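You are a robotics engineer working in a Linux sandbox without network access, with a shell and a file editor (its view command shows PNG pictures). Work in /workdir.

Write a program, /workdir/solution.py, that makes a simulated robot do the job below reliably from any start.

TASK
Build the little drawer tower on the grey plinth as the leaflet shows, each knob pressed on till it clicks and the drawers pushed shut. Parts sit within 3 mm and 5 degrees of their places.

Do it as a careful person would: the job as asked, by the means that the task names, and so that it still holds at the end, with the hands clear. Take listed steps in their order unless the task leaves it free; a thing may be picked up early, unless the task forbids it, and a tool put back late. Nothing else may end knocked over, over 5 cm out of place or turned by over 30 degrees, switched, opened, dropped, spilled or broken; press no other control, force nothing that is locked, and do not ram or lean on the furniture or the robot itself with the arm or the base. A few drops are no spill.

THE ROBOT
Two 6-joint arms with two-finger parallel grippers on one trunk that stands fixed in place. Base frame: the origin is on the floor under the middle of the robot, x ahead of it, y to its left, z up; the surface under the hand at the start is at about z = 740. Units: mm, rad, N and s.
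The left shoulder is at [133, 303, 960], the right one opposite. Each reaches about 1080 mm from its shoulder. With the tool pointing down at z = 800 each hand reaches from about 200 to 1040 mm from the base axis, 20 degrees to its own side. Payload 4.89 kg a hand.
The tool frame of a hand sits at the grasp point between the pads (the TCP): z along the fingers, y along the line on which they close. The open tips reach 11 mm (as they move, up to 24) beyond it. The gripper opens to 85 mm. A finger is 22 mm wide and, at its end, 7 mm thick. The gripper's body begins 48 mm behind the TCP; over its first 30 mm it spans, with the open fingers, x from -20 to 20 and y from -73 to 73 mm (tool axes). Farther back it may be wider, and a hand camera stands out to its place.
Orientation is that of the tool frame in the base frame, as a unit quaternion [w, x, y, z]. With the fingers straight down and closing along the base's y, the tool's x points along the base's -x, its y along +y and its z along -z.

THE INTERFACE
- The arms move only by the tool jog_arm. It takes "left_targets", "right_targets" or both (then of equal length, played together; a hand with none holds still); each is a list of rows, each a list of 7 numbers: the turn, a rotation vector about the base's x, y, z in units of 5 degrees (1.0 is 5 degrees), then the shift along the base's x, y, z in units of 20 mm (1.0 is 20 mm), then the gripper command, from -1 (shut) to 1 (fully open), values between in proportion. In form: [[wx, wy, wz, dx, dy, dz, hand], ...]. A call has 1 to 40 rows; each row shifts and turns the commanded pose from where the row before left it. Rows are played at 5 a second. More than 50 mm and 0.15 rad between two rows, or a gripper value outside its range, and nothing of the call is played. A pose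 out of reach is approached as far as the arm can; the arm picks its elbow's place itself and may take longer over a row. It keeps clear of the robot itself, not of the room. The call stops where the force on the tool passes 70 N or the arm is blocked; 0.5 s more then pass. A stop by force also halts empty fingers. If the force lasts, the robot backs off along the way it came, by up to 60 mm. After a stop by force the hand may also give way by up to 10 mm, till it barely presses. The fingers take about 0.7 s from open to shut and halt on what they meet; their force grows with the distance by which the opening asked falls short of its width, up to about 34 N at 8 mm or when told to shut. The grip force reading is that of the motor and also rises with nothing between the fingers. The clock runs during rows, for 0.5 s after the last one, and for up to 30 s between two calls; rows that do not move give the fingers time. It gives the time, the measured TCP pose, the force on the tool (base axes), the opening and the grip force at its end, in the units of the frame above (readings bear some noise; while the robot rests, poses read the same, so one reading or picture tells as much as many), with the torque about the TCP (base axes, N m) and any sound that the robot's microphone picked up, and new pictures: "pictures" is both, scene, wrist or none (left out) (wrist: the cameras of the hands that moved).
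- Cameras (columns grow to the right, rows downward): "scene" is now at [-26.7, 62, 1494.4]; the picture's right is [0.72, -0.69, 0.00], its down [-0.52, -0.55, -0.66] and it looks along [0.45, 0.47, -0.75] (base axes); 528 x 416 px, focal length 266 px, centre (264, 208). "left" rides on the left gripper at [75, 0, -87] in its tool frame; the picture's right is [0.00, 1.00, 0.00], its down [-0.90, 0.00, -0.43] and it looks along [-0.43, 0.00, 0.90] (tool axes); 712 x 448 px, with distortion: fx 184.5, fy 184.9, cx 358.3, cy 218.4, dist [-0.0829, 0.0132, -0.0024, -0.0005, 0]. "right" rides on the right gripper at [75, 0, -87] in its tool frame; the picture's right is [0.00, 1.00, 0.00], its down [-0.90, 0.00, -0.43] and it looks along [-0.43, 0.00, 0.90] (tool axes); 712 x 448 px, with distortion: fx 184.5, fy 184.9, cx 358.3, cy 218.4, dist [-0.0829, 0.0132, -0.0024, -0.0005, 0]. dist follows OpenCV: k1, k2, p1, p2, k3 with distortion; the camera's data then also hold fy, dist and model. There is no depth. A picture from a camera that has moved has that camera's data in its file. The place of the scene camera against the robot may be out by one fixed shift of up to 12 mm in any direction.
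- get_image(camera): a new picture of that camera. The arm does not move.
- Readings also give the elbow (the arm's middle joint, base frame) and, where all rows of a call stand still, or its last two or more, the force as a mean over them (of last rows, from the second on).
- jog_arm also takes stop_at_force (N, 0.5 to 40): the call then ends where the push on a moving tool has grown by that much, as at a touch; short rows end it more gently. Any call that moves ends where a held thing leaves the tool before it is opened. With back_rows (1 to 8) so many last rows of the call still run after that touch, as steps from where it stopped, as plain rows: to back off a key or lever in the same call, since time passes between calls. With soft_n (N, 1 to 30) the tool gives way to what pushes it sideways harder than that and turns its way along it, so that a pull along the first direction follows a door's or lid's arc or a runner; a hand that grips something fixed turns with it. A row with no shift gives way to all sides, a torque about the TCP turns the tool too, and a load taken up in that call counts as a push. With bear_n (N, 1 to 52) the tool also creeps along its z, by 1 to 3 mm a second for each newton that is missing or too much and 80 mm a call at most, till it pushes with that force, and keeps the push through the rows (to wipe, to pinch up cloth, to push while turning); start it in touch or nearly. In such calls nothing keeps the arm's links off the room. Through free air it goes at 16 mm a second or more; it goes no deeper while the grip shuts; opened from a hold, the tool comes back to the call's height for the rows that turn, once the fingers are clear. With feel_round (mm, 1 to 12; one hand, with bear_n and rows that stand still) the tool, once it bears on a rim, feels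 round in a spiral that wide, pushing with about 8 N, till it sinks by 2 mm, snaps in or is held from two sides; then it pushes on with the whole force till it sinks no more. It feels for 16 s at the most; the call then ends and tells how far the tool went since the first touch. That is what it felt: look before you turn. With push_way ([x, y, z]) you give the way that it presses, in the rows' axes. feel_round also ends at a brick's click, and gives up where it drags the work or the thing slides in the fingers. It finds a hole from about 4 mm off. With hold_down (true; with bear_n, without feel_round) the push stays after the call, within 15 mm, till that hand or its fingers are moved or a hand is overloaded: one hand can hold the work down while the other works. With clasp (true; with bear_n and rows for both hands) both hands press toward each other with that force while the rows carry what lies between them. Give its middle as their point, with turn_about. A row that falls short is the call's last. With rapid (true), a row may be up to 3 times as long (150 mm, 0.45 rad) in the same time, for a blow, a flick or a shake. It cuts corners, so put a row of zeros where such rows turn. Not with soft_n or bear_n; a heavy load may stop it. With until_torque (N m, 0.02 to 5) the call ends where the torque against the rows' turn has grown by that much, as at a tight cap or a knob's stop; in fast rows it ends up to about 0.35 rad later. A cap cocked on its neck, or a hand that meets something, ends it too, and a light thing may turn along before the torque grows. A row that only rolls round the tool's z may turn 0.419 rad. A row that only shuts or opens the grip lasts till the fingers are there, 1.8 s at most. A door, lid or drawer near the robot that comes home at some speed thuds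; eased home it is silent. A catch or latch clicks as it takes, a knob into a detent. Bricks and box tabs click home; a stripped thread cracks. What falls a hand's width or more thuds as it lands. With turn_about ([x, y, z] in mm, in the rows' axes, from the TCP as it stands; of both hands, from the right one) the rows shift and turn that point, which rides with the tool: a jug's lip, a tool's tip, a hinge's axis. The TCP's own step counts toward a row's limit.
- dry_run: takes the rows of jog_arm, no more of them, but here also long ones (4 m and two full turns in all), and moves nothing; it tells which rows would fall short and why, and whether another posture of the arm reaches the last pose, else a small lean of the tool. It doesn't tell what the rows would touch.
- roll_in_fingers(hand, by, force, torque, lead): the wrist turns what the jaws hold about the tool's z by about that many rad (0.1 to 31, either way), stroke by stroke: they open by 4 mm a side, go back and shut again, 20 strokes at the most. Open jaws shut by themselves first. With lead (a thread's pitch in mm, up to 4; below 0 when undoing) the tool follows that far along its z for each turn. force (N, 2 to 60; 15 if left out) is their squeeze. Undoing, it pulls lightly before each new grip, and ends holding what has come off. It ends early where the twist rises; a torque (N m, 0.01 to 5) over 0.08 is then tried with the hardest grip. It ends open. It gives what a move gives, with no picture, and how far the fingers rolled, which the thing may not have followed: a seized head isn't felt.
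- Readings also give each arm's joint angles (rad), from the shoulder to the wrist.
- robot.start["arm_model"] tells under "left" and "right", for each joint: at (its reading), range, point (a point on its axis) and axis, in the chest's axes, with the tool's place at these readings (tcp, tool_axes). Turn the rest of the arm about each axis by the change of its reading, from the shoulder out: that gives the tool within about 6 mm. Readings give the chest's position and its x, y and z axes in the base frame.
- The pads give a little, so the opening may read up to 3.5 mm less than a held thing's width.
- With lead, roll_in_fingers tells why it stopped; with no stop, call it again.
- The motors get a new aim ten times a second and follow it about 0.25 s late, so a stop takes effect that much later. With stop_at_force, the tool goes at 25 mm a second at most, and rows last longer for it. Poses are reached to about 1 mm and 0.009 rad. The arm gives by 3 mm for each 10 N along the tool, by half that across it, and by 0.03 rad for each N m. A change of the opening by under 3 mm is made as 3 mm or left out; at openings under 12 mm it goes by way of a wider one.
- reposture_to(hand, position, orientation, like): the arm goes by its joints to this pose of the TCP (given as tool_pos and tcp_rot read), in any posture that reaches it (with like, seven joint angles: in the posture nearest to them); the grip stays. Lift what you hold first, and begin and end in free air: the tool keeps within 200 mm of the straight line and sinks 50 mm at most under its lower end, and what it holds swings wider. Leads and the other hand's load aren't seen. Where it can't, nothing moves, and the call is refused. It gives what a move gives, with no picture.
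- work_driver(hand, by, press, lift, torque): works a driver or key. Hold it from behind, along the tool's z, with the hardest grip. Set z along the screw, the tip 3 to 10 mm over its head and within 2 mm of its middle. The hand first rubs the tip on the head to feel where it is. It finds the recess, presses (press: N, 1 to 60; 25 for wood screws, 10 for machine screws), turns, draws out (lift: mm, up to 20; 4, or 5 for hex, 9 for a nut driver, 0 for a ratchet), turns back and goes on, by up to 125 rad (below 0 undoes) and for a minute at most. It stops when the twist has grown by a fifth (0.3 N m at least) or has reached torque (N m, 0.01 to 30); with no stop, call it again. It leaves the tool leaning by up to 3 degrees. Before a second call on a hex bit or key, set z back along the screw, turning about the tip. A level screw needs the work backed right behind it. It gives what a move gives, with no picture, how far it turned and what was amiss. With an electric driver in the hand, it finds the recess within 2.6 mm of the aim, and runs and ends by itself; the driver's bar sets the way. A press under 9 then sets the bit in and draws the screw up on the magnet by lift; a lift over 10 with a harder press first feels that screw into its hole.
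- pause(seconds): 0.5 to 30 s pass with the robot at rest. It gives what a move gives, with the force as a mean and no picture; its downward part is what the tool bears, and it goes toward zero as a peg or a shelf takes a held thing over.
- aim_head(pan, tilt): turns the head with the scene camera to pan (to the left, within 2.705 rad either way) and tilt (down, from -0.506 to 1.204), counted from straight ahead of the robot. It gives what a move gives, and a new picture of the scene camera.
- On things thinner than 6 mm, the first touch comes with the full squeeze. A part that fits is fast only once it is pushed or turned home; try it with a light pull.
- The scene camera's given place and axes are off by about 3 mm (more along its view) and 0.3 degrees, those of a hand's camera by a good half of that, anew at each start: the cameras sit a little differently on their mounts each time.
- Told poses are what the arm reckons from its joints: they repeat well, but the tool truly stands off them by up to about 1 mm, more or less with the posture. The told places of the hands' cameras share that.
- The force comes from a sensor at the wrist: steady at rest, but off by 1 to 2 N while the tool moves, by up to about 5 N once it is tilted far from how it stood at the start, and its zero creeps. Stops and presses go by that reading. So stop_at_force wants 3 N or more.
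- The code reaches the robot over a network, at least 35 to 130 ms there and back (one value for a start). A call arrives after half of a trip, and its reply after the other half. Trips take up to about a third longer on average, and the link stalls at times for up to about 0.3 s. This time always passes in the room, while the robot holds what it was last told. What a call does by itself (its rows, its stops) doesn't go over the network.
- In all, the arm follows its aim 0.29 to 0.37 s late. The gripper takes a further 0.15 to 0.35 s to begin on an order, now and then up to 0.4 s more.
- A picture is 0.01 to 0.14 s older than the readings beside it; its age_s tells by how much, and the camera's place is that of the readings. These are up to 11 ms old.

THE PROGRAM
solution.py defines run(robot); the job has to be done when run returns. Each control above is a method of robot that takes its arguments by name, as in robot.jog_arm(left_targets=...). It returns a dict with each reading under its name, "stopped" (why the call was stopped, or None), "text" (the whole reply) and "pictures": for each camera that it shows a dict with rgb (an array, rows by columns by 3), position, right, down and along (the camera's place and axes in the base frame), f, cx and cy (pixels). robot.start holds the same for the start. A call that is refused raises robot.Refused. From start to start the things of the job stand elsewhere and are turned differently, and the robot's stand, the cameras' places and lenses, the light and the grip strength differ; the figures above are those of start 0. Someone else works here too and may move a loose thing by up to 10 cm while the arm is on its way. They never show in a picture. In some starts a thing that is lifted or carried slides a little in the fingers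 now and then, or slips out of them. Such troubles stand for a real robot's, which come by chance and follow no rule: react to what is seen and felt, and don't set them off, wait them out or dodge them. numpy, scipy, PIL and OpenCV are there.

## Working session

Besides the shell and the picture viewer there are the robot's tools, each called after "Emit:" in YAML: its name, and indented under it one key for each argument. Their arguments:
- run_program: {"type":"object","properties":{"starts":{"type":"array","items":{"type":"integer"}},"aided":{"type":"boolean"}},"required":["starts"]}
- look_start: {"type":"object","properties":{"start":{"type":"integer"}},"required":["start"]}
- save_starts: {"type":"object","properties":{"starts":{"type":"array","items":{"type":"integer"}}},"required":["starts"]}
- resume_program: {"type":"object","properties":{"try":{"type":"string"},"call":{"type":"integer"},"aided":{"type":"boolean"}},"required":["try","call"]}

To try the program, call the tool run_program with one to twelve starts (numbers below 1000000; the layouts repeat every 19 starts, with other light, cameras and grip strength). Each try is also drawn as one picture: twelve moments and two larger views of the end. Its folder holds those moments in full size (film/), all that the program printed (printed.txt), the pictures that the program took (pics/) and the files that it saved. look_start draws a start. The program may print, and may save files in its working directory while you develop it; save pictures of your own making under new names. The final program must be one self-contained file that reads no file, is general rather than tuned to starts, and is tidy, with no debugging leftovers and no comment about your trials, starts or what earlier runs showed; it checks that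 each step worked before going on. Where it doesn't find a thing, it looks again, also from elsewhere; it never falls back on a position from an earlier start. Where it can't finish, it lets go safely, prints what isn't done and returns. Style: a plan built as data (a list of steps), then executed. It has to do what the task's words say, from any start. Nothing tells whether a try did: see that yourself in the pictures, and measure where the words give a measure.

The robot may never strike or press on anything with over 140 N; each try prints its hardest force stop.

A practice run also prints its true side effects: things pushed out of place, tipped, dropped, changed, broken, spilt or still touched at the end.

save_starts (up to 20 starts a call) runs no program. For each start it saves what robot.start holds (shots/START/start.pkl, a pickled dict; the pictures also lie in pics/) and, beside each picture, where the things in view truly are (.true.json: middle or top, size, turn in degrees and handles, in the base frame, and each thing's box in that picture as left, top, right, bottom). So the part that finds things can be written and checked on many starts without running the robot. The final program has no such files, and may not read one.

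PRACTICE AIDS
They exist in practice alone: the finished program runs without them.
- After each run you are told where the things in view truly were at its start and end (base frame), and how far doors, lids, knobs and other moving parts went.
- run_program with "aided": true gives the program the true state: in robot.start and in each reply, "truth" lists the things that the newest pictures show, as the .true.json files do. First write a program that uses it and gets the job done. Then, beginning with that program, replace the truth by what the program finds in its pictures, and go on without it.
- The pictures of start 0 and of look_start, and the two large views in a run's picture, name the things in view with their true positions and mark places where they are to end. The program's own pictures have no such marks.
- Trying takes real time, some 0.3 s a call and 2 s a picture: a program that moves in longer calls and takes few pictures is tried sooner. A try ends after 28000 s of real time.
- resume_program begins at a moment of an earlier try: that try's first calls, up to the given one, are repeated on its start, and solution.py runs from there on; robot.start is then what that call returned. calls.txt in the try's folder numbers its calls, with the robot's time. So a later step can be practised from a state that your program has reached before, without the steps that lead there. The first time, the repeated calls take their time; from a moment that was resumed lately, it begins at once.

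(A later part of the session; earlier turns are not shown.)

Emit:
run_program:
  starts: [21,22,24,26,27,28,30,35]
  aided: true

```text
start 21: the program ran to its end; ended at 1331 s after 379 calls; force stops 0; side effects: none; picture: runs/022_start21/film.png
truly, at the start (base frame, mm): grey plinth middle [779.0, 71.0, 748.0], turned -135.0 degrees; tower frame middle [862.0, 306.0, 770.0], turned -140.0 degrees; little pink drawer middle [604.0, 23.0, 803.0], turned -134.0 degrees; tower frame middle [978.0, 405.0, 770.0], turned -140.0 degrees; little teal drawer middle [716.0, -172.0, 799.0], turned -103.0 degrees; tower frame middle [961.0, 190.0, 770.0], turned -140.0 degrees; little purple drawer middle [543.0, 82.0, 803.0], turned -134.0 degrees; tower top middle [1077.0, 289.0, 757.0], turned -140.0 degrees; drawer knob middle [481.0, -5.0, 752.0], turned 46.0 degrees; drawer knob middle [580.0, -141.0, 752.0], turned 73.0 degrees; drawer knob middle [607.0, -71.0, 752.0], turned 124.0 degrees; frame tray middle [969.0, 298.0, 745.0], turned -140.0 degrees; drawer tray middle [577.0, -6.0, 745.0], turned -134.0 degrees
truly, at the end (base frame, mm): grey plinth middle [779.0, 70.0, 748.0], turned -135.0 degrees; tower frame middle [779.0, 69.0, 822.0], turned 45.0 degrees; little pink drawer middle [604.0, 23.0, 803.0], turned -134.0 degrees; tower frame middle [778.0, 69.0, 868.0], turned 45.0 degrees; little teal drawer middle [716.0, -172.0, 799.0], turned -103.0 degrees; tower frame middle [779.0, 70.0, 776.0], turned 45.0 degrees; little purple drawer middle [543.0, 82.0, 803.0], turned -134.0 degrees; tower top middle [778.0, 70.0, 901.0], turned -135.0 degrees; drawer knob middle [481.0, -5.0, 752.0], turned 46.0 degrees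; drawer knob middle [580.0, -141.0, 752.0], turned 73.0 degrees; drawer knob middle [607.0, -71.0, 752.0], turned 124.0 degrees
 way to bring the teal drawer to the tower.
Setback: there is no way to bring the teal drawer to the tower.
Setback: there is no way to bring the teal drawer to the tower.
Setback: there is no way to bring the teal drawer to the tower.
Setback: there is no way to bring the teal drawer to the tower.
Setback: there is no way to bring the teal drawer to the tower.
Setback: there is no way to bring the pink drawer to the tower.
Setback: there is no way to bring the pink drawer to the tower.
Setback: there is no way to bring the pink drawer to the tower.
Setback: there is no way to bring the pink drawer to the tower.
Setback: there is no way to bring the pink drawer to the tower.
Setback: there is no way to bring the pink drawer to the tower.
Setback: there is no way to bring the pink drawer to the tower.
Setback: there is no way to bring the pink drawer to the tower.
Setback: there is no way to bring the pink drawer to the tower.
Setback: there is no way to bring the pink drawer to the tower.
Setback: there is no way to bring the pink drawer to the tower.
Setback: there is no way to bring the pink drawer to the tower.
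Setback: there is no way to bring the pink drawer to the tower.
Setback: there is no way to bring the pink drawer to the tower.
Setback: there is no way to bring the purple drawer to the tower.
Setback: there is no way to bring the purple drawer to the tower.
Setback: there is no way to bring the purple drawer to the tower.
Setback: there is no way to bring the purple drawer to the tower.
Setback: there is no way to bring the purple drawer to the tower.
Setback: there is no way to bring the purple drawer to the tower.
Setback: there is no way to bring the purple drawer to the tower.
Setback: there is no way to bring the purple drawer to the tower.
Setback: there is no way to bring the purple drawer to the tower.
Setback: there is no way to bring the purple drawer to the tower.
Setback: there is no way to bring the purple drawer to the tower.
Setback: there is no way to bring the purple drawer to the tower.
Setback: there is no way to bring the purple drawer to the tower.
Setback: there is no way to bring the purple drawer to the tower.
Not done: slide in the teal drawer.
Not done: push shut the teal drawer.
Not done: slide in the pink drawer.
Not done: push shut the pink drawer.
Not done: slide in the purple drawer.
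Not done: push shut the purple drawer.
Not done: press on the knob 1.
Not done: press on the knob 2.
Not done: press on the knob 3.

start 22: the program ran to its end; ended at 858 s after 345 calls; force stops 0; side effects: none; picture: runs/022_start22/film.png
truly, at the start (base frame, mm): grey plinth middle [857.0, 15.0, 748.0], turned -23.0 degrees; tower frame middle [886.0, 300.0, 770.0], turned -135.0 degrees; little pink drawer middle [653.0, -35.0, 803.0], turned -132.0 degrees; tower frame middle [994.0, 408.0, 770.0], turned -135.0 degrees; little teal drawer middle [696.0, -106.0, 803.0], turned 51.0 degrees; tower frame middle [994.0, 193.0, 770.0], turned -135.0 degrees; little purple drawer middle [590.0, 22.0, 803.0], turned -132.0 degrees; tower top middle [1101.0, 300.0, 757.0], turned -135.0 degrees; drawer knob middle [530.0, -65.0, 752.0], turned 48.0 degrees; drawer knob middle [554.0, -101.0, 752.0], turned -68.0 degrees; drawer knob middle [622.0, -183.0, 752.0], turned 29.0 degrees; drawer tray middle [626.0, -64.0, 745.0], turned -132.0 degrees
truly, at the end (base frame, mm): grey plinth middle [863.0, 56.0, 748.0], turned -47.0 degrees; tower frame middle [863.0, 56.0, 776.0], turned -47.0 degrees; little pink drawer middle [861.0, 53.0, 773.0], turned -47.0 degrees; tower frame middle [864.0, 57.0, 868.0], turned -47.0 degrees; little teal drawer middle [861.0, 55.0, 819.0], turned -47.0 degrees; tower frame middle [864.0, 56.0, 822.0], turned -47.0 degrees; little purple drawer middle [861.0, 54.0, 865.0], turned -47.0 degrees; tower top middle [864.0, 57.0, 901.0], turned -47.0 degrees
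Setback: the teal drawer is not where it was.
Setback: the tower is not where it was.
Setback: the purple drawer did not go into its place.
Setback: the knob 2 is not where it was.

start 24: the program ran to its end; ended at 1235 s after 505 calls; force stops 0; side effects: none; picture: runs/022_start24/film.png
truly, at the start (base frame, mm): grey plinth middle [443.0, 584.0, 748.0], turned 124.0 degrees; tower frame middle [369.0, 778.0, 770.0], turned -92.0 degrees; little pink drawer middle [447.0, 385.0, 803.0], turned -88.0 degrees; tower frame middle [374.0, 930.0, 770.0], turned -92.0 degrees; little teal drawer middle [532.0, 387.0, 803.0], turned -88.0 degrees; tower frame middle [521.0, 774.0, 770.0], turned -92.0 degrees; little purple drawer middle [362.0, 382.0, 803.0], turned -88.0 degrees; tower top middle [526.0, 926.0, 757.0], turned -92.0 degrees; drawer knob middle [380.0, 278.0, 752.0], turned 92.0 degrees; drawer knob middle [474.0, 291.0, 752.0], turned -63.0 degrees; drawer knob middle [539.0, 248.0, 753.0], turned 156.0 degrees; drawer tray middle [448.0, 345.0, 745.0], turned -88.0 degrees
truly, at the end (base frame, mm): grey plinth middle [443.0, 555.0, 748.0], turned -152.0 degrees; tower frame middle [443.0, 555.0, 822.0], turned 28.0 degrees; little pink drawer middle [445.0, 552.0, 773.0], turned 28.0 degrees; tower frame middle [443.0, 556.0, 868.0], turned 28.0 degrees; little teal drawer middle [445.0, 552.0, 819.0], turned 28.0 degrees; tower frame middle [444.0, 555.0, 776.0], turned 28.0 degrees; little purple drawer middle [446.0, 553.0, 865.0], turned 28.0 degrees; tower top middle [443.0, 555.0, 901.0], turned 28.0 degrees; drawer knob middle [475.0, 496.0, 773.0], turned 28.0 degrees; drawer knob middle [475.0,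 497.0, 819.0], turned -152.0 degrees; drawer knob middle [476.0, 498.0, 865.0], turned 28.0 degrees
Setback: the fingers did not get hold of the top.
Setback: the pink drawer is not where it was.
Setback: there is no way to bring the pink drawer to the tower.
Setback: the fingers did not get hold of the pink drawer.
Setback: there is no way to bring the pink drawer to the tower.
Setback: there is no way to bring the pink drawer to the tower.
Setback: there is no way to bring the pink drawer to the tower.
Setback: there is no way to bring the pink drawer to the tower.
Setback: there is no way to bring the pink drawer to the tower.
Setback: there is no way to bring the pink drawer to the tower.
Setback: the pink drawer is not where it was.
Setback: there is no way to bring the pink drawer to the tower.
Setback: the fingers did not get hold of the pink drawer.
Setback: the pink drawer is not shut.
Setback: the pink drawer is not shut.
Setback: the pink drawer is not shut.
Setback: the pink drawer is not shut.
Setback: the pink drawer is not shut.
Setback: the pink drawer is not shut.
Setback: the pink drawer is not shut.
Setback: the pink drawer is not shut.
Setback: the pink drawer is not shut.
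Setback: the pink drawer is not shut.
Setback: the pink drawer is not shut.
Setback: the pink drawer is not shut.
Setback: the knob 1 is not where it was.
Setback: the teal drawer is not shut.
Setback: the teal drawer is not shut.
Setback: the teal drawer is not shut.
Setback: the pink drawer is not shut.

start 26: the program ran to its end; ended at 951 s after 395 calls; force stops 0; side effects: none; picture: runs/022_start26/film.png
truly, at the start (base frame, mm): grey plinth middle [830.0, 126.0, 748.0], turned 129.0 degrees; tower frame middle [861.0, 344.0, 770.0], turned -137.0 degrees; little pink drawer middle [662.0, 0.0, 803.0], turned -135.0 degrees; tower frame middle [971.0, 448.0, 770.0], turned -137.0 degrees; little teal drawer middle [711.0, -85.0, 803.0], turned -117.0 degrees; tower frame middle [965.0, 234.0, 770.0], turned -137.0 degrees; little purple drawer middle [602.0, 60.0, 803.0], turned -135.0 degrees; tower top middle [1076.0, 338.0, 757.0], turned -137.0 degrees; drawer knob middle [539.0, -24.0, 752.0], turned 45.0 degrees; drawer knob middle [559.0, -60.0, 752.0], turned 104.0 degrees; drawer knob middle [469.0, -111.0, 748.0], turned 122.0 degrees; drawer tray middle [634.0, -28.0, 745.0], turned -135.0 degrees; leaflet middle [903.0, -185.0, 873.0], turned -138.0 degrees; frame tray middle [968.0, 341.0, 745.0], turned -137.0 degrees
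truly, at the end (base frame, mm): grey plinth middle [837.0, 89.0, 748.0], turned 142.0 degrees; tower frame middle [837.0, 89.0, 776.0], turned -38.0 degrees; little pink drawer middle [835.0, 86.0, 773.0], turned -38.0 degrees; tower frame middle [837.0, 90.0, 868.0], turned -38.0 degrees; little teal drawer middle [835.0, 87.0, 819.0], turned -38.0 degrees; tower frame middle [837.0, 89.0, 822.0], turned -38.0 degrees; little purple drawer middle [835.0, 87.0, 865.0], turned -38.0 degrees; tower top middle [837.0, 89.0, 901.0], turned -38.0 degrees
Setback: the top did not go into its place.
Setback: the top did not go into its place.
Setback: the top did not go into its place.
Setback: the top did not go into its place.
Setback: the top did not go into its place.
Setback: the top did not go into its place.
Setback: the teal drawer did not go into its place.
Setback: the teal drawer did not go into its place.
Setback: the teal drawer is not shut.
Setback: there is no free way for the right hand.
Setback: there is no free way for the right hand.
Setback: there is no free way for the right hand.
Setback: there is no free way for the right hand.
Setback: there is no free way for the right hand.
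Setback: there is no free way for the right hand.
Setback: there is no free way for the right hand.

start 27: the program ran to its end; ended at 1539 s after 421 calls; force stops 0; side effects: tw teal on the floor; picture: runs/022_start27/film.png
truly, at the start (base frame, mm): grey plinth middle [814.0, -10.0, 748.0], turned 110.0 degrees; tower frame middle [888.0, 205.0, 770.0], turned -132.0 degrees; little pink drawer middle [654.0, -110.0, 803.0], turned -135.0 degrees; tower frame middle [990.0, 318.0, 770.0], turned -132.0 degrees; little teal drawer middle [714.0, -170.0, 803.0], turned -135.0 degrees; tower frame middle [1001.0, 104.0, 770.0], turned -132.0 degrees; little purple drawer middle [594.0, -50.0, 803.0], turned -135.0 degrees; tower top middle [1103.0, 217.0, 757.0], turned -132.0 degrees; drawer knob middle [530.0, -134.0, 752.0], turned 45.0 degrees; drawer knob middle [521.0, -214.0, 748.0], turned 24.0 degrees; drawer knob middle [573.0, -193.0, 752.0], turned 154.0 degrees; drawer tray middle [626.0, -138.0, 745.0], turned -135.0 degrees; leaflet middle [982.0, -238.0, 873.0], turned -144.0 degrees
truly, at the end (base frame, mm): grey plinth middle [854.0, -10.0, 748.0], turned 122.0 degrees; tower frame middle [854.0, -10.0, 776.0], turned -58.0 degrees; little pink drawer middle [653.0, -109.0, 803.0], turned -134.0 degrees; tower frame middle [854.0, -9.0, 868.0], turned -59.0 degrees; little teal drawer middle [243.0, 904.0, 20.0], turned 24.0 degrees; tower frame middle [854.0, -9.0, 822.0], turned -58.0 degrees; little purple drawer middle [594.0, -49.0, 803.0], turned -135.0 degrees; tower top middle [854.0, -9.0, 901.0], turned -59.0 degrees
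 way to bring the teal drawer to the tower.
Setback: there is no way to bring the teal drawer to the tower.
Setback: there is no way to bring the teal drawer to the tower.
Setback: there is no way to bring the teal drawer to the tower.
Setback: there is no way to bring the teal drawer to the tower.
Setback: there is no way to bring the teal drawer to the tower.
Setback: there is no way to bring the pink drawer to the tower.
Setback: there is no way to bring the pink drawer to the tower.
Setback: there is no way to bring the pink drawer to the tower.
Setback: there is no way to bring the pink drawer to the tower.
Setback: there is no way to bring the pink drawer to the tower.
Setback: there is no way to bring the pink drawer to the tower.
Setback: there is no way to bring the pink drawer to the tower.
Setback: there is no way to bring the pink drawer to the tower.
Setback: there is no way to bring the pink drawer to the tower.
Setback: there is no way to bring the pink drawer to the tower.
Setback: there is no way to bring the pink drawer to the tower.
Setback: there is no way to bring the pink drawer to the tower.
Setback: there is no way to bring the pink drawer to the tower.
Setback: there is no way to bring the pink drawer to the tower.
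Setback: there is no way to bring the purple drawer to the tower.
Setback: there is no way to bring the purple drawer to the tower.
Setback: there is no way to bring the purple drawer to the tower.
Setback: there is no way to bring the purple drawer to the tower.
Setback: there is no way to bring the purple drawer to the tower.
Setback: there is no way to bring the purple drawer to the tower.
Setback: there is no way to bring the purple drawer to the tower.
Setback: there is no way to bring the purple drawer to the tower.
Setback: there is no way to bring the purple drawer to the tower.
Setback: there is no way to bring the purple drawer to the tower.
Setback: there is no way to bring the purple drawer to the tower.
Setback: there is no way to bring the purple drawer to the tower.
Setback: there is no way to bring the purple drawer to the tower.
Setback: there is no way to bring the purple drawer to the tower.
Not done: slide in the teal drawer.
Not done: push shut the teal drawer.
Not done: slide in the pink drawer.
Not done: push shut the pink drawer.
Not done: slide in the purple drawer.
Not done: push shut the purple drawer.
Not done: press on the knob 1.
Not done: press on the knob 2.
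Not done: press on the knob 3.

start 28: the program ran to its end; ended at 1247 s after 350 calls; force stops 0; side effects: none; picture: runs/022_start28/film.png
truly, at the start (base frame, mm): grey plinth middle [587.0, 512.0, 748.0], turned 138.0 degrees; tower frame middle [422.0, 728.0, 770.0], turned -92.0 degrees; little pink drawer middle [490.0, 335.0, 803.0], turned -90.0 degrees; tower frame middle [428.0, 880.0, 770.0], turned -92.0 degrees; little teal drawer middle [659.0, 228.0, 799.0], turned -99.0 degrees; tower frame middle [574.0, 722.0, 770.0], turned -92.0 degrees; little purple drawer middle [405.0, 335.0, 803.0], turned -90.0 degrees; tower top middle [580.0, 873.0, 757.0], turned -92.0 degrees; drawer knob middle [420.0, 230.0, 752.0], turned 90.0 degrees; drawer knob middle [543.0, 152.0, 748.0], turned -16.0 degrees; drawer knob middle [525.0, 209.0, 752.0], turned -54.0 degrees; frame tray middle [501.0, 801.0, 745.0], turned -92.0 degrees; drawer tray middle [490.0, 295.0, 745.0], turned -90.0 degrees; lilac pyjama shorts middle [689.0, 1074.0, 774.0], its own corners (two of the hem, then the upper outer ends) [[679.0, 1028.0, 741.0], [808.0, 1037.0, 741.0], [807.0, 1141.0, 745.0], [659.0, 1167.0, 742.0]], the middle of its top edge [765.0, 1094.0, 741.0], 18% lying open
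truly, at the end (base frame, mm): grey plinth middle [628.0, 473.0, 748.0], turned 174.0 degrees; tower frame middle [634.0, 475.0, 827.0], turned 85.0 degrees; little pink drawer middle [490.0, 335.0, 803.0], turned -90.0 degrees; tower frame middle [428.0, 880.0, 770.0], turned -92.0 degrees; little teal drawer middle [659.0, 228.0, 799.0], turned -99.0 degrees; tower frame middle [628.0, 473.0, 776.0], turned -6.0 degrees; little purple drawer middle [405.0, 335.0, 803.0], turned -90.0 degrees; tower top middle [580.0, 873.0, 757.0], turned -92.0 degrees; drawer knob middle [543.0, 152.0, 748.0], turned -16.0 degrees; drawer knob middle [525.0, 209.0, 752.0], turned -54.0 degrees
Setback: the tower is not where it was.
Setback: the frame 1 did not go into its place.
Setback: the frame 1 did not go into its place.
Setback: the frame 1 is not in its place.
Setback: the frame 1 is not to be seen.
Setback: the frame 1 is not to be seen.
Setback: the frame 1 is not to be seen.
Setback: the frame 1 is not to be seen.
Setback: the frame 1 is not to be seen.
Setback: the frame 1 is not to be seen.
Setback: the frame 1 is not to be seen.
Setback: the frame 1 is not to be seen.
Setback: the frame 1 is not to be seen.
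Setback: the frame 1 is not to be seen.
Not done: stack the frame 1.
Not done: stack the frame 3.
Not done: stack the top.
Not done: slide in the teal drawer.
Not done: push shut the teal drawer.
Not done: slide in the pink drawer.
Not done: push shut the pink drawer.
Not done: slide in the purple drawer.
Not done: push shut the purple drawer.
Not done: press on the knob 1.
Not done: press on the knob 2.
Not done: press on the knob 3.

start 30: the program ran to its end; ended at 922 s after 379 calls; force stops 0; side effects: none; picture: runs/022_start30/film.png
truly, at the start (base frame, mm): grey plinth middle [839.0, -9.0, 748.0], turned 140.0 degrees; tower frame middle [886.0, 230.0, 770.0], turned -135.0 degrees; little pink drawer middle [662.0, -103.0, 803.0], turned -146.0 degrees; tower frame middle [994.0, 337.0, 770.0], turned -135.0 degrees; little teal drawer middle [692.0, -192.0, 803.0], turned 40.0 degrees; tower frame middle [994.0, 122.0, 770.0], turned -135.0 degrees; little purple drawer middle [615.0, -33.0, 803.0], turned -146.0 degrees; tower top middle [1101.0, 230.0, 757.0], turned -135.0 degrees; drawer knob middle [536.0, -104.0, 752.0], turned 34.0 degrees; drawer knob middle [603.0, -168.0, 752.0], turned 72.0 degrees; drawer knob middle [614.0, -220.0, 752.0], turned 34.0 degrees; drawer tray middle [629.0, -125.0, 745.0], turned -146.0 degrees; leaflet middle [1047.0, -360.0, 873.0], turned -142.0 degrees
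truly, at the end (base frame, mm): grey plinth middle [844.0, -9.0, 748.0], turned -149.0 degrees; tower frame middle [845.0, -10.0, 776.0], turned -149.0 degrees; little pink drawer middle [843.0, -6.0, 773.0], turned -149.0 degrees; tower frame middle [844.0, -10.0, 868.0], turned -149.0 degrees; little teal drawer middle [843.0, -7.0, 819.0], turned -149.0 degrees; tower frame middle [845.0, -10.0, 822.0], turned -149.0 degrees; little purple drawer middle [842.0, -7.0, 865.0], turned -150.0 degrees; tower top middle [844.0, -10.0, 901.0], turned -149.0 degrees; drawer knob middle [811.0, 48.0, 773.0], turned -149.0 degrees; drawer knob middle [810.0, 47.0, 865.0], turned -150.0 degrees; drawer knob middle [811.0, 47.0, 819.0], turned -149.0 degrees
Setback: the fingers did not get hold of the teal drawer.
Setback: the fingers did not get hold of the teal drawer.
Setback: the fingers did not get hold of the teal drawer.
Setback: the tower is not where it was.
Setback: the purple drawer did not go into its place.
Setback: the purple drawer did not go into its place.
Setback: the fingers did not get hold of the knob 1.
Setback: the teal drawer is not shut.

start 35: the program ran to its end; ended at 782 s after 323 calls; force stops 0; side effects: none; picture: runs/022_start35/film.png
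truly, at the start (base frame, mm): grey plinth middle [442.0, 582.0, 748.0], turned 165.0 degrees; tower frame middle [384.0, 782.0, 770.0], turned -93.0 degrees; little pink drawer middle [452.0, 393.0, 803.0], turned -102.0 degrees; tower frame middle [391.0, 933.0, 770.0], turned -93.0 degrees; little teal drawer middle [630.0, 279.0, 799.0], turned -105.0 degrees; tower frame middle [535.0, 774.0, 770.0], turned -93.0 degrees; little purple drawer middle [369.0, 411.0, 803.0], turned -102.0 degrees; tower top middle [543.0, 926.0, 757.0], turned -93.0 degrees; drawer knob middle [361.0, 305.0, 752.0], turned 78.0 degrees; drawer knob middle [455.0, 269.0, 752.0], turned 98.0 degrees; drawer knob middle [405.0, 265.0, 752.0], turned 177.0 degrees; frame tray middle [463.0, 854.0, 745.0], turned -93.0 degrees; drawer tray middle [443.0, 354.0, 745.0], turned -102.0 degrees
truly, at the end (base frame, mm): grey plinth middle [483.0, 592.0, 748.0], turned -171.0 degrees; tower frame middle [483.0, 592.0, 822.0], turned 9.0 degrees; little pink drawer middle [376.0, 407.0, 768.0], turned -100.0 degrees; tower frame middle [483.0, 593.0, 868.0], turned 9.0 degrees; little teal drawer middle [483.0, 589.0, 819.0], turned 9.0 degrees; tower frame middle [483.0, 592.0, 776.0], turned 9.0 degrees; little purple drawer middle [483.0, 589.0, 865.0], turned 9.0 degrees; tower top middle [483.0, 592.0, 901.0], turned 9.0 degrees
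Setback: the teal drawer did not go into its place.
Setback: the pink drawer is not where it was.
Setback: there is no way to bring the pink drawer to the tower.
Setback: there is no way to bring the pink drawer to the tower.
Setback: there is no way to bring the pink drawer to the tower.
Setback: there is no way to bring the pink drawer to the tower.
Setback: there is no way to bring the pink drawer to the tower.
Setback: there is no way to bring the pink drawer to the tower.
Setback: there is no way to bring the pink drawer to the tower.
Setback: there is no way to bring the pink drawer to the tower.
Setback: there is no way to bring the pink drawer to the tower.
Setback: there is no way to bring the pink drawer to the tower.
Setback: there is no way to bring the pink drawer to the tower.
Setback: there is no way to bring the pink drawer to the tower.
Setback: there is no way to bring the pink drawer to the tower.
Not done: slide in the pink drawer.
Not done: push shut the pink drawer.
Not done: press on the knob 1.
```

```bash
cd /workdir && grep -v "in hand\|   found" runs/022_start21/log.txt | cut -c1-200 | sed -n '1,32p;60,75p'; echo; echo ==== 27; grep -v "in hand\|   found" runs/022_start27/log.txt | cut -c1-200 | awk '/^site/{print} /STEP slide in teal/,0' | head -50
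```

```text
   pink drawer [true off [ 1.1 -0.1  1.5] yaw 0.6]
   teal drawer [true off [-0.1 -1.9  0.7] yaw 0.5]
   purple drawer [true off [ 0.4 -0.9  1.5] yaw 0.6]
   drawer tray [true off [-2.3 -2.9 -2. ] yaw -179.7]
   frame tray [true off [-0.7 -3.7 -2.4] yaw -179.9]
   leaflet [true off [-21.2  11.8  -1.9] yaw -0.4]
   knob 1 [true off [-0.3 -1.4 -1.6] yaw -124.0]
   knob 2 [true off [ 0.  -0.6 -1.1] yaw -73.0]
   knob 3 [true off [ 0.4 -1.4  0. ] yaw -46.0]
   frame 1 [true off [-1.1 -0.6  1.2] yaw 0.3]
   frame 2 [true off [-0.  -0.4  0.1] yaw 0.5]
   frame 3 [true off [0.3 0.2 1.4] yaw 0.4]
   top [true off [ 0.9 -0.5 -0.9] yaw -179.9]
STEP stack frame 1 0 plinth # 37
site (0.0 0.0 0.0|0.0 0.0 0.0) {'sites': np.int64(2), 'least': inf, 'parts': [('frame 1', inf), ('frame 2', 0.0), ('frame 3', 0.0), ('top', 0.0), ('teal drawer', inf), ('teal drawer', 0.8), ('pink dra
  take frame 1 left 0.24 grip (50.2 -24.6 45.9|127.3 127.3 0.0) # 37
   sharpen frame 1 0.70 100 change (-1.5 -0.1 0.4|-0.1 0.6 0.1) [true off [-0.2  0.3  1.6] yaw 0.4]
   width 2.9 at (-0.2 0.3 0.1|-0.0 -0.0 -0.0)
   vantage -0.28 [-110.    0.    0.   20.] # 46
   SLID 0.42 0.64 (1.4 -0.0 1.0|0.0 -4.6 0.1)
   tower 0.56 0.55 41 change (-0.5 -1.1 0.9|-0.3 0.5 0.3)  [true off [ 0.8  0.1 -3.3] yaw -179.9]
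   hover (0.2 0.4 10.3|0.3 0.0 -0.1)
      #53 stopped in row 6 (left hand): force's li | 
   seated (0.2 0.5 3.8|0.3 0.0 -0.1) [-1.1 -0.5  1.4]
SETBACK 54 the frame 1 did not go into its place
   vantage -0.32 [-110.    0.    0.    0.] # 54
   SLID 0.43 0.61 (0.8 0.0 0.4|-0.0 -1.9 -0.0)
   tower 0.69 0.70 29 change (-1.1 1.2 2.1|-0.1 -0.0 -0.3)  [true off [-0.9  0.2 -1.2] yaw 179.8]
   hover (-0.1 1.0 9.6|0.0 -0.1 0.1)
      #61 stopped in row 4 (left hand): force's li | 
   seated (-0.2 0.7 8.3|0.2 -0.1 0.1) [-0.1 -0.4  0.4]
SETBACK 62 the frame 1 did not go into its place
   hover (-0.2 -0.1 9.8|0.4 0.1 -0.0)
      #105 stopped in row 7 (left hand): force's li | 
   seated (0.4 -0.5 -0.3|0.2 -0.0 -0.0) [-0.4 -0.4  0.7]
   tower 0.50 0.79 70 change (0.7 0.4 0.1|-0.1 -0.1 -0.3) (0.7 0.3 -0.0|0.0 -0.1 -0.1) [true off [-0.5  0.1  0.7] yaw 179.4]
   check frame 3 0.53 100 (-0.8 0.1 0.1|0.5 0.3 0.3) [0.09 0.15 0.3 ]
   colour 0.98
STEP stack top 3 frame 3 # 108
  take top left 0.34 grip (-62.5 12.1 41.5|110.4 110.4 -29.6) # 108
   sharpen top 0.50 94 change (-1.5 1.3 1.3|1.8 1.4 0.1) [true off [-0.6 -0.7  0.3] yaw -179.8]
   width 2.9 at (0.1 -0.5 -0.6|-0.0 -0.5 -0.2)
   vantage -0.51 [ 55. -55.   0.   0.] # 116
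   tower 0.55 0.55 89 change (-1.2 -0.3 -0.1|0.2 0.1 0.3)  [true off [-1.1 -1.   0.7] yaw 179.7]
   hover (0.8 -0.2 10.4|0.1 -0.1 -0.1)
      #123 stopped in row 8 (left hand): force's li | 
   seated (0.1 -0.2 -2.6|-0.0 0.2 0.1) [ 0.5 -0.6  1.4]
   tower 0.39 0.39 96 change (0.0 0.6 0.3|-0.1 -0.2 0.2)  [true off [-1.5 -0.6  1. ] yaw 179.9]

==== 27
site (-13.8 -37.5 0.0|-0.0 0.0 -168.0) {'sites': np.int64(316), 'least': np.float64(7.224218029735648), 'parts': [('pink drawer', 0.1), ('purple drawer', 0.6), ('frame 2', 0.2), ('teal drawer', 2.2), 
STEP slide in teal drawer 1 top # 108
  stopover ('right', np.float64(1.7), '(751.1 99.5 852.0|-80.9 -46.7 46.7)')
  take teal drawer right 1.66 grip (33.2 -0.6 20.4|15.7 119.3 119.3) # 110
   sharpen teal drawer 0.63 33 change (0.1 0.5 0.0|-0.2 -0.1 0.0) [true off [ 0.3 -0.1  1. ] yaw -0.2]
   width 40.8 at (-0.3 -0.4 -0.5|-0.1 -0.1 -0.0)
      #123 stopped in row 12 (right hand): force's  | 
  take teal drawer left 0.96 grip (46.9 25.9 42.3|-110.4 -110.4 -29.6) # 127
   sharpen teal drawer 0.65 75 change (-1.4 -0.1 1.7|-0.2 0.2 -0.1) [true off [-1.7  0.6  0.5] yaw -0.1]
   width 2.9 at (-0.2 0.3 0.0|0.0 -0.1 0.0)
   vantage -0.67 [-110.   55.    0.   20.] # 135
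   SLID 0.63 0.71 (-0.7 0.1 2.6|-0.0 0.1 -0.0)
   tower 0.57 0.57 184 change (-0.2 -0.7 0.0|-0.1 0.1 -0.0)  [true off [-1.2 -0.5  0.1] yaw 179.1]
SETBACK 139 the left hand was stopped on its way
   find tower 0.52 0.57 (0.0 2.5 -0.7|0.4 -0.4 0.4) (-0.3 2.2 -0.6|0.5 0.5 -179.7)
   still there? pink drawer 0.63 (0.0 0.1 -2.0|0.2 -0.6 -0.1)
   still there? purple drawer 0.52 (-0.6 -0.7 -0.4|0.4 -0.3 -0.6)
   still there? knob 2 0.66 (0.3 0.4 0.4|0.3 -0.7 -0.0)
   still there? knob 3 0.64 (-0.1 0.2 0.3|-0.3 -0.4 -0.0)
  stopover None
SETBACK 149 there is no way to bring the teal drawer to the tower
   find tower 0.59 0.59 (-0.1 0.1 -0.5|-0.2 0.3 -0.2) (-0.1 0.2 -0.5|-0.1 0.3 -0.1)
  stopover None
SETBACK 157 there is no way to bring the teal drawer to the tower
   find tower 0.54 0.54 (0.6 0.5 -0.7|-0.0 0.1 -0.0) (0.6 0.5 -0.7|-0.0 0.1 -0.0)
  stopover None
SETBACK 165 there is no way to bring the teal drawer to the tower
   find tower 0.61 0.61 (-0.0 0.0 -0.5|0.0 0.1 -0.1) (-0.0 0.0 -0.5|0.0 0.1 -0.1)
  stopover None
SETBACK 173 there is no way to bring the teal drawer to the tower
   find tower 0.54 0.54 (-0.1 -0.2 -0.7|0.0 0.1 0.0) (-0.0 0.3 -0.7|-0.2 0.3 -179.9)
  stopover None
SETBACK 180 there is no way to bring the teal drawer to the tower
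   find tower 0.61 0.61 (0.4 0.2 -0.6|0.0 0.0 0.0) (0.6 -0.6 -0.9|-0.2 -0.0 0.1)
  stopover None
SETBACK 188 there is no way to bring the teal drawer to the tower
   find tower 0.54 0.54 (-0.4 -0.9 -0.6|-0.2 0.2 -0.2) (-0.4 -0.9 -0.6|-0.2 0.2 -0.2)
  stopover None
SETBACK 195 there is no way to bring the teal drawer to the tower
   find tower 0.56 0.56 (-0.1 0.0 -0.6|-0.2 0.2 0.2) (-0.1 0.0 -0.6|-0.2 0.2 0.2)
  stopover None
SETBACK 202 there is no way to bring the teal drawer to the tower
   find tower 0.58 0.58 (0.2 0.4 -0.7|-0.1 0.1 0.0) (0.2 0.4 -0.7|-0.1 0.1 0.1)
  stopover None
SETBACK 211 there is no way to bring the teal drawer to the tower
   find tower 0.56 0.56 (0.1 0.6 -0.6|0.0 0.2 -0.1) (-0.0 0.5 -0.6|-0.0 0.2 -0.1)
  stopover None
SETBACK 218 there is no way to bring the teal drawer to the tower
   find tower 0.58 0.58 (-0.2 -0.4 -0.5|-0.1 0.2 0.2) (-0.2 -0.4 -0.5|-0.1 0.2 0.2)
  stopover None
```

```bash
cd /workdir && grep -v "in hand" runs/022_start28/log.txt | cut -c1-220 | awk '/^site/,0' | head -70
```

```text
site (-56.5 3.5 0.0|0.0 -0.0 -144.0) {'sites': np.int64(368), 'least': np.float64(8.593657781507389), 'parts': [('pink drawer', 0.8), ('knob 2', 0.6), ('knob 1', 0.6), ('teal drawer', 1.2), ('purple drawer', 0.8), ('fram
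  take frame 2 left 0.02 grip (50.2 0.4 45.9|127.3 -127.3 0.0) # 29
   sharpen frame 2 0.72 105 change (0.4 -0.1 0.4|0.4 -0.3 -0.2) [true off [-0.1 -0.3  0.7] yaw -0.4]
   width 2.9 at (0.4 0.4 0.4|0.3 -0.0 -0.1)
   vantage -0.4 [ 55. -55.   0.   0.] # 38
   tower 0.74 0.74 36 change (1.1 0.3 -0.3|-0.0 -0.0 -0.3)  [true off [ 0.7  0.5 -0.8] yaw 0.2]
   hover (0.1 0.0 9.8|-0.1 0.1 -0.0)
      #45 stopped in row 7 (left hand): force's li | 
   seated (0.6 0.3 0.6|-0.1 0.1 -0.0) [ 0.1 -0.3  0.3]
   tower 0.65 0.65 115 change (-0.4 0.6 1.1|-0.1 0.0 -0.3)  [true off [ 0.4 -0.4  0.3] yaw -179.8]
   check frame 2 0.71 105 (0.3 -0.1 0.4|-0.2 -0.3 0.0) [0.09 0.1  0.21]
   colour 0.98
STEP stack frame 1 1 frame 2 # 49
  take frame 1 left 0.02 grip (0.0 57.5 45.9|0.0 180.0 0.0) # 49
   sharpen frame 1 0.79 95 change (0.1 0.1 -0.5|-0.0 0.0 -0.0) [true off [0.4 0.1 0.6] yaw -0.5]
   width 2.9 at (0.2 -0.4 0.6|-0.3 -0.2 0.1)
   vantage -0.35 [55.  0.  0. 20.] # 57
   tower 0.75 0.75 85 change (-0.0 0.9 -0.5|0.1 0.0 0.0)  [true off [ 0.4  0.4 -0.2] yaw -179.8]
   hover (-0.4 -0.3 10.0|-0.3 -0.2 0.0)
      #64 stopped in row 7 (left hand): force's li | 
   seated (0.1 -0.2 -0.5|0.1 -0.3 0.0) [-0.1 -0.1  0.6]
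   tower 0.67 0.80 47 change (-1.4 1.1 -0.3|0.0 -0.1 0.1) (11.5 4.2 -0.1|0.0 -0.1 0.5) [true off [-0.8  1.6 -0.5] yaw -179.7]
SETBACK 67 the tower is not where it was
   find tower 0.28 0.33 (-9.2 0.4 1.6|-0.7 -0.4 0.2) (-2.0 0.2 9.2|0.2 2.1 90.0)
   still there? pink drawer 0.59 (-0.8 0.7 -0.7|0.3 0.5 0.1)
   found frame 1 0.66 [628. 474. 823.] [0. 0. 1.]
  refound frame 1 (628.5 473.7 796.3|0.0 -0.2 -5.8) [true off [-0.5  0.7 -0.2] yaw 0.2]
  take frame 1 left 0.0 grip (50.2 0.4 45.9|127.3 127.3 0.0) # 73
   sharpen frame 1 0.63 107 change (0.8 -0.9 0.3|-0.4 0.1 -0.1) [true off [ 0.2 -0.1  1.1] yaw 0.0]
   width 2.9 at (0.3 -0.1 0.4|-0.0 -0.1 0.0)
   vantage -0.38 [-55. -55.   0.   0.] # 81
   tower 0.43 0.46 84 change (3.5 -10.0 0.8|-0.1 0.0 -0.2)  [true off [8.6 3.4 0.6] yaw -90.1]
   hover (0.1 -0.2 10.3|-0.1 0.1 -0.0)
      #88 stopped in row 6 (left hand): force's li | 
   seated (0.1 -0.9 6.0|-0.2 0.0 -0.0) [-0.3  0.3  1.3]
SETBACK 89 the frame 1 did not go into its place
   vantage -0.37 [-55. -55.   0.   0.] # 89
   tower 0.52 0.42 83 change (1.4 -1.0 2.9|0.0 -0.1 0.2)  [true off [9.7 4.6 3.5] yaw -89.9]
   hover (-0.6 0.3 9.6|-0.2 0.3 -0.2)
      #96 stopped in row 7 (left hand): force's li | 
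   seated (0.2 -0.4 2.8|-0.6 0.1 -0.1) [-0.2 -0.2 -0.2]
SETBACK 97 the frame 1 did not go into its place
   vantage -0.3 [-55. -55.   0.   0.] # 97
   tower 0.53 0.53 83 change (0.6 0.2 0.6|0.1 0.0 -0.0)  [true off [9.6 5.2 4.1] yaw -89.9]
   hover (-0.1 0.1 9.8|0.0 -0.0 0.2)
      #104 stopped in row 7 (left hand): force's li | 
   seated (-0.0 -0.1 2.4|-0.3 -0.0 0.2) [-0.2  0.   0.7]
   tower 0.62 0.71 46 change (0.6 -0.1 -0.0|-0.1 -0.0 0.2) (-10.7 -0.2 -0.1|-0.1 0.0 0.4) [true off [9.7 5.8 4. ] yaw -89.7]
   check frame 1 0.29 96 (-0.3 -0.6 -3.0|-3.1 2.5 -0.4) [0.15 0.14 0.42]
   colour 0.99
   vantage -0.27 [ 0.  0.  0. 20.] # 107
   tower 0.74 0.74 40 change (2.2 1.9 0.2|0.4 -0.0 0.5)  [true off [ 7.  -3.   4.2] yaw -89.1]
   check frame 1 0.46 87 (2.2 2.4 -2.6|-2.8 1.9 -0.4) [0.12 0.14 0.48]
   colour 0.95
SETBACK 109 the frame 1 is not in its place
   find tower 0.3 0.28 (11.5 11.4 3.2|-1.0 -0.0 1.7) (9.6 11.6 -1.1|-1.9 1.0 1.8)
  refound frame 1 NO
SETBACK 133 the frame 1 is not to be seen
   find tower 0.29 0.29 (0.1 2.1 -1.2|-0.3 -1.1 0.3) (-8.8 -4.2 -3.9|-0.2 0.4 -92.6)
  refound frame 1 NO
SETBACK 157 the frame 1 is not to be seen
   find tower 0.29 0.29 (1.9 -1.1 1.6|-0.4 -0.6 -0.5) (-3.0 -0.5 -1.1|-1.0 -2.6 -0.6)
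  refound frame 1 NO
SETBACK 181 the frame 1 is not to be seen
   find tower 0.28 0.27 (-1.5 -0.2 2.0|-1.7 0.2 0.5) (-10.0 -6.2 -3.1|-0.0 -1.3 -92.4)
  refound frame 1 NO
SETBACK 205 the frame 1 is not to be seen
   find tower 0.32 0.33 (-1.1 -0.7 1.3|-3.2 -1.2 -2.0) (-8.2 -5.9 -3.0|1.1 -2.4 -92.9)
  refound frame 1 NO
SETBACK 229 the frame 1 is not to be seen
```

```bash
cd /workdir && grep -v "in hand" runs/022_start24/log.txt | cut -c1-170 | awk '/STEP stack top/,/STEP slide in purple/' | grep -v "still there\|vantage\|colour" | head -150
```

```text
STEP stack top 3 frame 3 # 92
  take top left 0.02 grip (-62.5 0.0 39.2|127.3 -127.3 0.0) # 92
   sharpen top 0.80 84 change (-0.2 -0.2 0.4|0.0 -0.0 0.1) [true off [-0.8 -0.2 -0.1] yaw -179.4]
   width 0.0 at (-0.2 0.5 -0.2|0.3 0.4 -0.1)
SETBACK 99 the fingers did not get hold of the top
   found top 0.67 [437. 935. 757.] [0.01 0.   1.  ]
  refound top (437.2 934.9 743.4|0.2 0.0 86.5) [true off [ 0.2 -0.1 -0.4] yaw -179.5]
  take top left 0.02 grip (-62.5 0.0 39.2|127.3 -127.3 0.0) # 105
   sharpen top 0.83 84 change (-0.3 0.4 0.5|-0.2 0.2 0.1) [true off [-0.2 -0.3  0.1] yaw -179.4]
   width 2.9 at (0.4 -0.2 0.2|-0.2 0.1 0.0)
   tower 0.81 0.81 90 change (-0.4 -2.2 -0.5|0.2 0.2 -0.1)  [true off [-1.5  0.3 -0.4] yaw -179.4]
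   hover (0.4 -0.3 9.3|-0.0 0.0 -0.1)
      #120 stopped in row 7 (left hand): force's li | 
   seated (-0.2 -0.2 -1.3|0.0 -0.1 -0.1) [-1.2  0.1  0.6]
   tower 0.53 0.43 71 change (0.5 1.7 -0.4|-0.0 -0.0 0.8)  [true off [-1.9  2.  -0.8] yaw -178.7]
   check top 0.72 84 (-0.5 -1.1 -0.1|-0.0 0.0 -0.7) [0.1  0.15 0.34]
STEP slide in teal drawer 1 top # 123
  take teal drawer left 1.03 grip (46.9 23.1 48.7|-105.4 105.4 36.3) # 123
   sharpen teal drawer 0.70 69 change (-0.1 -0.3 -1.0|0.1 0.2 0.1) [true off [-0.8 -0.2  1.1] yaw -0.5]
   width 2.9 at (0.0 -0.0 -0.3|0.2 0.0 0.2)
   SLID 0.48 0.58 (0.1 0.0 0.8|0.0 -2.0 -0.0)
   tower 0.63 0.63 180 change (0.5 -1.4 -0.2|-0.1 -0.2 -0.5)  [true off [-0.8  1.  -1. ] yaw -179.2]
   SLID 0.27 0.58 (5.1 0.0 0.8|0.0 -13.5 -0.0)
   tower 0.54 0.54 11 change (-0.0 0.1 -0.0|0.1 0.2 -0.3)  [true off [-0.9  1.1 -1. ] yaw -179.5]
   before 0.1007544876688371
   ready (-0.4 14.3 0.0|0.1 0.3 0.1)
   tower 0.64 0.65 16 change (0.2 1.2 0.1|0.1 0.2 -1.9)  [true off [-1.2  2.2 -0.9] yaw 178.9]
   in 1.1 (2.9 -50.1 3.0|0.2 0.0 1.9) [ 1.4 -2.5  1.4]
   tower 0.52 0.52 93 change (1.1 0.2 -0.3|0.0 -0.0 2.0)  [true off [-0.3  0.9 -1.2] yaw 179.9]
   check teal drawer 0.70 41 (1.6 2.0 -0.5|1.7 -0.5 0.7) [0.33 0.31 0.58]
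STEP push shut teal drawer 1 teal drawer # 143
   pushed 1.1 [-0.9 -3.5  1.2]
   tower 0.55 0.55 254 change (-1.5 1.7 0.4|-0.2 0.0 0.1)  [true off [-1.5 -0.3 -0.8] yaw -180.0]
   check teal drawer 0.80 26 (0.2 -1.6 0.1|-0.1 -0.1 -0.0) [0.44 0.11 0.05]
STEP slide in pink drawer 0 top # 148
  take pink drawer left 0.97 grip (46.9 23.1 48.7|-105.4 105.4 36.3) # 148
   sharpen pink drawer 0.24 68 change (0.9 0.8 7.5|-0.5 -0.3 0.1) [true off [79.2  3.1 14.2] yaw -1.0]
SETBACK 151 the pink drawer is not where it was
   find tower 0.6 0.61 (0.4 -0.7 -0.0|-0.1 -0.0 -0.1) (0.4 -0.0 -0.3|0.0 -0.1 179.9)
   found purple drawer 0.42 [267. 378. 766.] [-0.02 -0.15 -0.99]
   found pink drawer 0.42 [381. 379. 767.] [-0.08  0.18 -0.98]
  refound pink drawer (436.4 381.9 777.7|128.5 -118.3 -15.9) [true off [  6.2  -2.5 -21.8] yaw 1.3]
  refound purple drawer (322.3 380.7 753.7|-6.0 -7.8 92.4) [true off [ 2.4 -0.   0.9] yaw -179.4]
  stopover None
SETBACK 157 there is no way to bring the pink drawer to the tower
   find tower 0.58 0.61 (-0.2 0.6 -0.2|-0.1 -0.0 0.0) (-0.1 0.4 -0.2|0.1 -0.3 -180.0)
   found purple drawer 0.34 [305. 374. 791.] [ 0.96 -0.02 -0.26]
  refound purple drawer (283.0 425.7 797.9|-141.2 -2.1 -107.6) [true off [40.1 -3.7 26.4] yaw 86.3]
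  stopover ('left', np.float64(5.3), '(633.7 527.5 852.0|-89.0 15.7 -15.7)')
  take pink drawer left 5.29 grip (0.0 -26.3 9.4|-35.2 35.2 84.9) # 169
   sharpen pink drawer 0.53 44 change (-5.8 -0.1 0.2|0.2 3.7 -4.4) [true off [  3.8  -0.7 -19.5] yaw 3.7]
      #173 stopped in row 8 (left hand): force's li | 
   width 0.0 at (-0.4 -0.0 -2.1|-0.1 -0.0 -0.0)
SETBACK 176 the fingers did not get hold of the pink drawer
   find tower 0.59 0.63 (0.3 0.3 -0.5|-0.1 0.0 -0.1) (0.6 0.1 -0.5|0.0 -0.2 -180.0)
   found pink drawer 0.46 [373. 376. 767.] [-0.06 -0.19 -0.98]
   found purple drawer 0.42 [259. 378. 762.] [-0.02  0.15 -0.99]
  refound pink drawer (325.0 372.9 797.3|-116.8 -130.1 16.1) [true off [ -1.4  -4.6 -21.6] yaw -176.5]
  refound purple drawer (210.7 374.4 734.0|6.2 -7.5 -86.7) [true off [-4.6 -0.5 -1.8] yaw 1.0]
  stopover None
SETBACK 182 there is no way to bring the pink drawer to the tower
   find tower 0.59 0.6 (0.3 -0.2 0.0|-0.1 -0.0 0.0) (0.4 -0.2 0.1|0.1 -0.2 -179.9)
   found pink drawer 0.44 [373. 384. 766.] [-0.07 -0.34 -0.94]
  refound pink drawer (330.5 385.2 802.9|-116.7 -120.0 25.1) [true off [ -0.9   3.4 -22.9] yaw 179.3]
  stopover None
SETBACK 188 there is no way to bring the pink drawer to the tower
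   find tower 0.55 0.57 (0.3 -0.4 -0.2|-0.2 -0.2 0.0) (0.5 -0.4 -0.1|-0.4 0.3 180.0)
  stopover None
SETBACK 194 there is no way to bring the pink drawer to the tower
   find tower 0.6 0.62 (-1.1 0.0 0.0|-0.2 0.0 0.1) (-1.0 1.2 0.3|0.1 -0.9 179.9)
  stopover None
SETBACK 200 there is no way to bring the pink drawer to the tower
   find tower 0.58 0.58 (0.4 -0.5 0.1|-0.3 -0.0 -0.0) (0.4 -0.4 0.1|-0.3 -0.0 -0.0)
  stopover None
SETBACK 206 there is no way to bring the pink drawer to the tower
   find tower 0.58 0.58 (-0.4 0.2 0.2|-0.3 0.1 -0.1) (-0.3 0.2 0.2|0.1 0.4 179.9)
   found pink drawer 0.39 [376. 391. 757.] [-0.   -0.01 -1.  ]
  refound pink drawer (323.6 387.8 777.8|-123.6 -130.6 0.4) [true off [  1.9   9.7 -31.9] yaw -179.9]
  stopover None
SETBACK 212 there is no way to bring the pink drawer to the tower
   find tower 0.56 0.57 (1.5 0.4 0.1|-0.1 -0.3 0.0) (1.6 0.5 0.1|0.5 -0.2 -179.9)
   found pink drawer 0.42 [376. 410. 779.] [ 1.   -0.05  0.05]
  refound pink drawer (323.2 429.1 782.1|68.7 74.0 -68.8) [true off [  2.2  29.3 -10.3] yaw -137.0]
  stopover ('left', np.float64(2.6), '(430.4 778.0 744.0|0.0 0.0 -80.0)')
  take pink drawer left 2.61 grip (1.4 111.1 40.8|163.1 0.0 76.1) # 218
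   sharpen pink drawer 0.24 75 change (0.3 -4.9 5.8|-1.9 -1.0 2.0) [true off [-1.9 25.  -8.5] yaw -161.1]
SETBACK 220 the pink drawer is not where it was
   find tower 0.51 0.54 (-0.7 0.1 0.1|-0.1 -0.2 0.1) (-1.1 0.3 -0.0|0.1 -0.2 -179.9)
   found pink drawer 0.5 [370. 381. 774.] [-0.01  0.02 -1.  ]
  refound pink drawer (317.3 379.0 792.8|123.3 129.5 1.0) [true off [ -3.9   0.4 -15.4] yaw 179.8]
  stopover None
SETBACK 226 there is no way to bring the pink drawer to the tower
   find tower 0.53 0.53 (-0.4 -0.3 0.2|-0.4 -0.1 -0.0) (-0.4 -0.3 0.2|-0.4 -0.1 -0.0)
   found pink drawer 0.34 [356. 388. 782.] [ 1. -0.  0.]
  refound pink drawer (379.9 337.0 781.5|2.7 -89.8 2.7) [true off [-17.6   7.1  -7.5] yaw 90.5]
  stopover ('left', np.float64(2.5), '(448.3 727.2 856.0|-89.0 -15.7 15.7)')
  take pink drawer left 2.51 grip (53.5 -0.4 20.4|37.9 -104.1 -104.1) # 232
   sharpen pink drawer 0.28 31 change (0.0 -3.3 0.3|-0.3 0.0 -1.7) [true off [-17.5   3.9  -5.9] yaw 5.5]
   width 0.0 at (0.1 0.2 -0.2|-0.0 -0.1 0.2)
SETBACK 239 the fingers did not get hold of the pink drawer
   find tower 0.54 0.56 (-0.1 -0.3 -0.2|-0.3 0.0 -0.2) (-0.0 0.3 -0.4|-0.0 0.3 179.8)
   found pink drawer 0.68 [381. 384. 764.] [-0.01  0.   -1.  ]
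  refound pink drawer (329.2 376.6 743.4|-0.3 -0.5 -82.6) [true off [ 0.2 -0.4 -0.1] yaw 0.4]
  stopover ('left', np.float64(1.7), '(446.8 759.8 744.0|0.0 0.0 60.0)')
  take pink drawer left 1.7 grip (46.9 62.3 43.0|119.3 -119.3 15.7) # 245
   sharpen pink drawer 0.75 68 change (-0.3 -1.9 0.1|-0.1 0.3 -0.2) [true off [-1.7 -0.6 -0.1] yaw 0.2]
   width 2.9 at (0.4 -0.9 0.2|-0.1 0.2 0.2)
   SLID 0.42 0.70 (-1.3 -0.1 5.4|-0.0 0.1 -0.0)
      #258 stopped in row 12 (left hand): force's l | 
  take pink drawer left 1.44 grip (-46.9 25.9 49.3|-110.4 110.4 29.6) # 260
   sharpen pink drawer 0.64 71 change (-0.1 0.7 -0.3|0.1 0.1 0.0) [true off [ 1.  -0.8  0.1] yaw 0.1]
   width 2.9 at (-0.2 -0.3 0.0|-0.0 -0.2 0.1)
   tower 0.63 0.63 192 change (0.1 1.3 0.1|0.1 -0.0 0.1)  [true off [-1.2  0.2 -0.8] yaw 179.9]
   tower 0.31 0.31 10 change (-0.6 -0.6 -0.4|-0.1 0.0 -0.3)  [true off [-1.4 -0.5 -1.1] yaw 179.6]
   before -0.5800376429351672
   ready (-0.3 14.0 -0.6|-0.1 -0.1 -0.0)
   tower 0.52 0.56 13 change (-0.8 1.9 -0.4|-0.1 0.0 0.0) (0.6 2.3 -0.1|-0.1 0.0 2.5) [true off [-2.8  1.6 -1.2] yaw 180.0]
      #277 stopped in row 15 (left hand): force's l | 
   in 1.2 (0.1 -51.1 2.1|-0.3 -0.1 -0.2) [-2.3  0.8 -0.7]
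   tower 0.61 0.61 97 change (0.7 -0.6 0.1|0.0 0.1 -0.3)  [true off [-0.9  0.3 -1. ] yaw -179.3]
   check pink drawer 0.74 49 (-0.1 1.1 0.2|0.9 -0.3 0.2) [0.18 0.45 0.39]
STEP push shut pink drawer 0 pink drawer # 280
      #282 stopped in row 8 (left hand): force's li | 
   pushed 43.7 [-2.8  1.9  3.9]
   tower 0.60 0.60 173 change (0.0 0.5 0.4|0.0 -0.1 -0.4)  [true off [-1.1  0.8 -0.7] yaw -179.7]
   check pink drawer 0.67 49 (0.2 4.4 -0.2|0.2 -0.2 0.1) [0.18 0.14 0.05]
SETBACK 286 the pink drawer is not shut
      #288 stopped in row 8 (left hand): force's li | 
   pushed 45.4 [-3.4  2.2  3.1]
   tower 0.54 0.54 97 change (0.1 -1.0 0.1|0.0 0.0 0.6)  [true off [-0.6 -0.1 -0.6] yaw -179.1]
   check pink drawer 0.67 50 (-0.7 7.3 -0.2|0.2 0.1 0.0) [0.15 0.25 0.05]
SETBACK 291 the pink drawer is not shut
      #293 stopped in row 8 (left hand): force's li | 
   pushed 44.3 [-3.8 -0.6  1.6]
   tower 0.65 0.65 100 change (-0.2 0.8 0.2|-0.0 0.1 -0.5)  [true off [-1.2  0.5 -0.4] yaw -179.7]
   check pink drawer 0.65 50 (0.4 5.6 -0.2|0.3 -0.2 -0.0) [0.19 0.23 0.05]
SETBACK 296 the pink drawer is not shut
      #298 stopped in row 9 (left hand): force's li | 
   pushed 40.4 [-4.   3.4  3. ]
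   tower 0.62 0.62 201 change (-0.5 0.1 -0.7|-0.1 -0.1 0.1)  [true off [-1.7  0.3 -1.2] yaw -179.6]
   check pink drawer 0.68 46 (-0.4 4.0 -0.2|0.2 0.1 -0.0) [0.26 0.13 0.05]
SETBACK 301 the pink drawer is not shut
      #303 stopped in row 9 (left hand): force's li | 
   pushed 42.9 [-3.3  0.2  1.4]
   tower 0.60 0.60 173 change (1.3 0.1 0.6|0.0 -0.0 -0.5)  [true off [-0.6  1.  -0.6] yaw 180.0]
   check pink drawer 0.65 47 (-0.0 6.6 -0.2|0.2 -0.1 0.0) [0.19 0.15 0.05]
SETBACK 306 the pink drawer is not shut
      #308 stopped in row 8 (left hand): force's li | 
   pushed 42.3 [-2.6 -0.2  0.2]
   tower 0.60 0.59 127 change (-0.2 -0.5 0.3|-0.0 0.0 0.1)  [true off [-0.5  0.5 -0.2] yaw -179.9]
```

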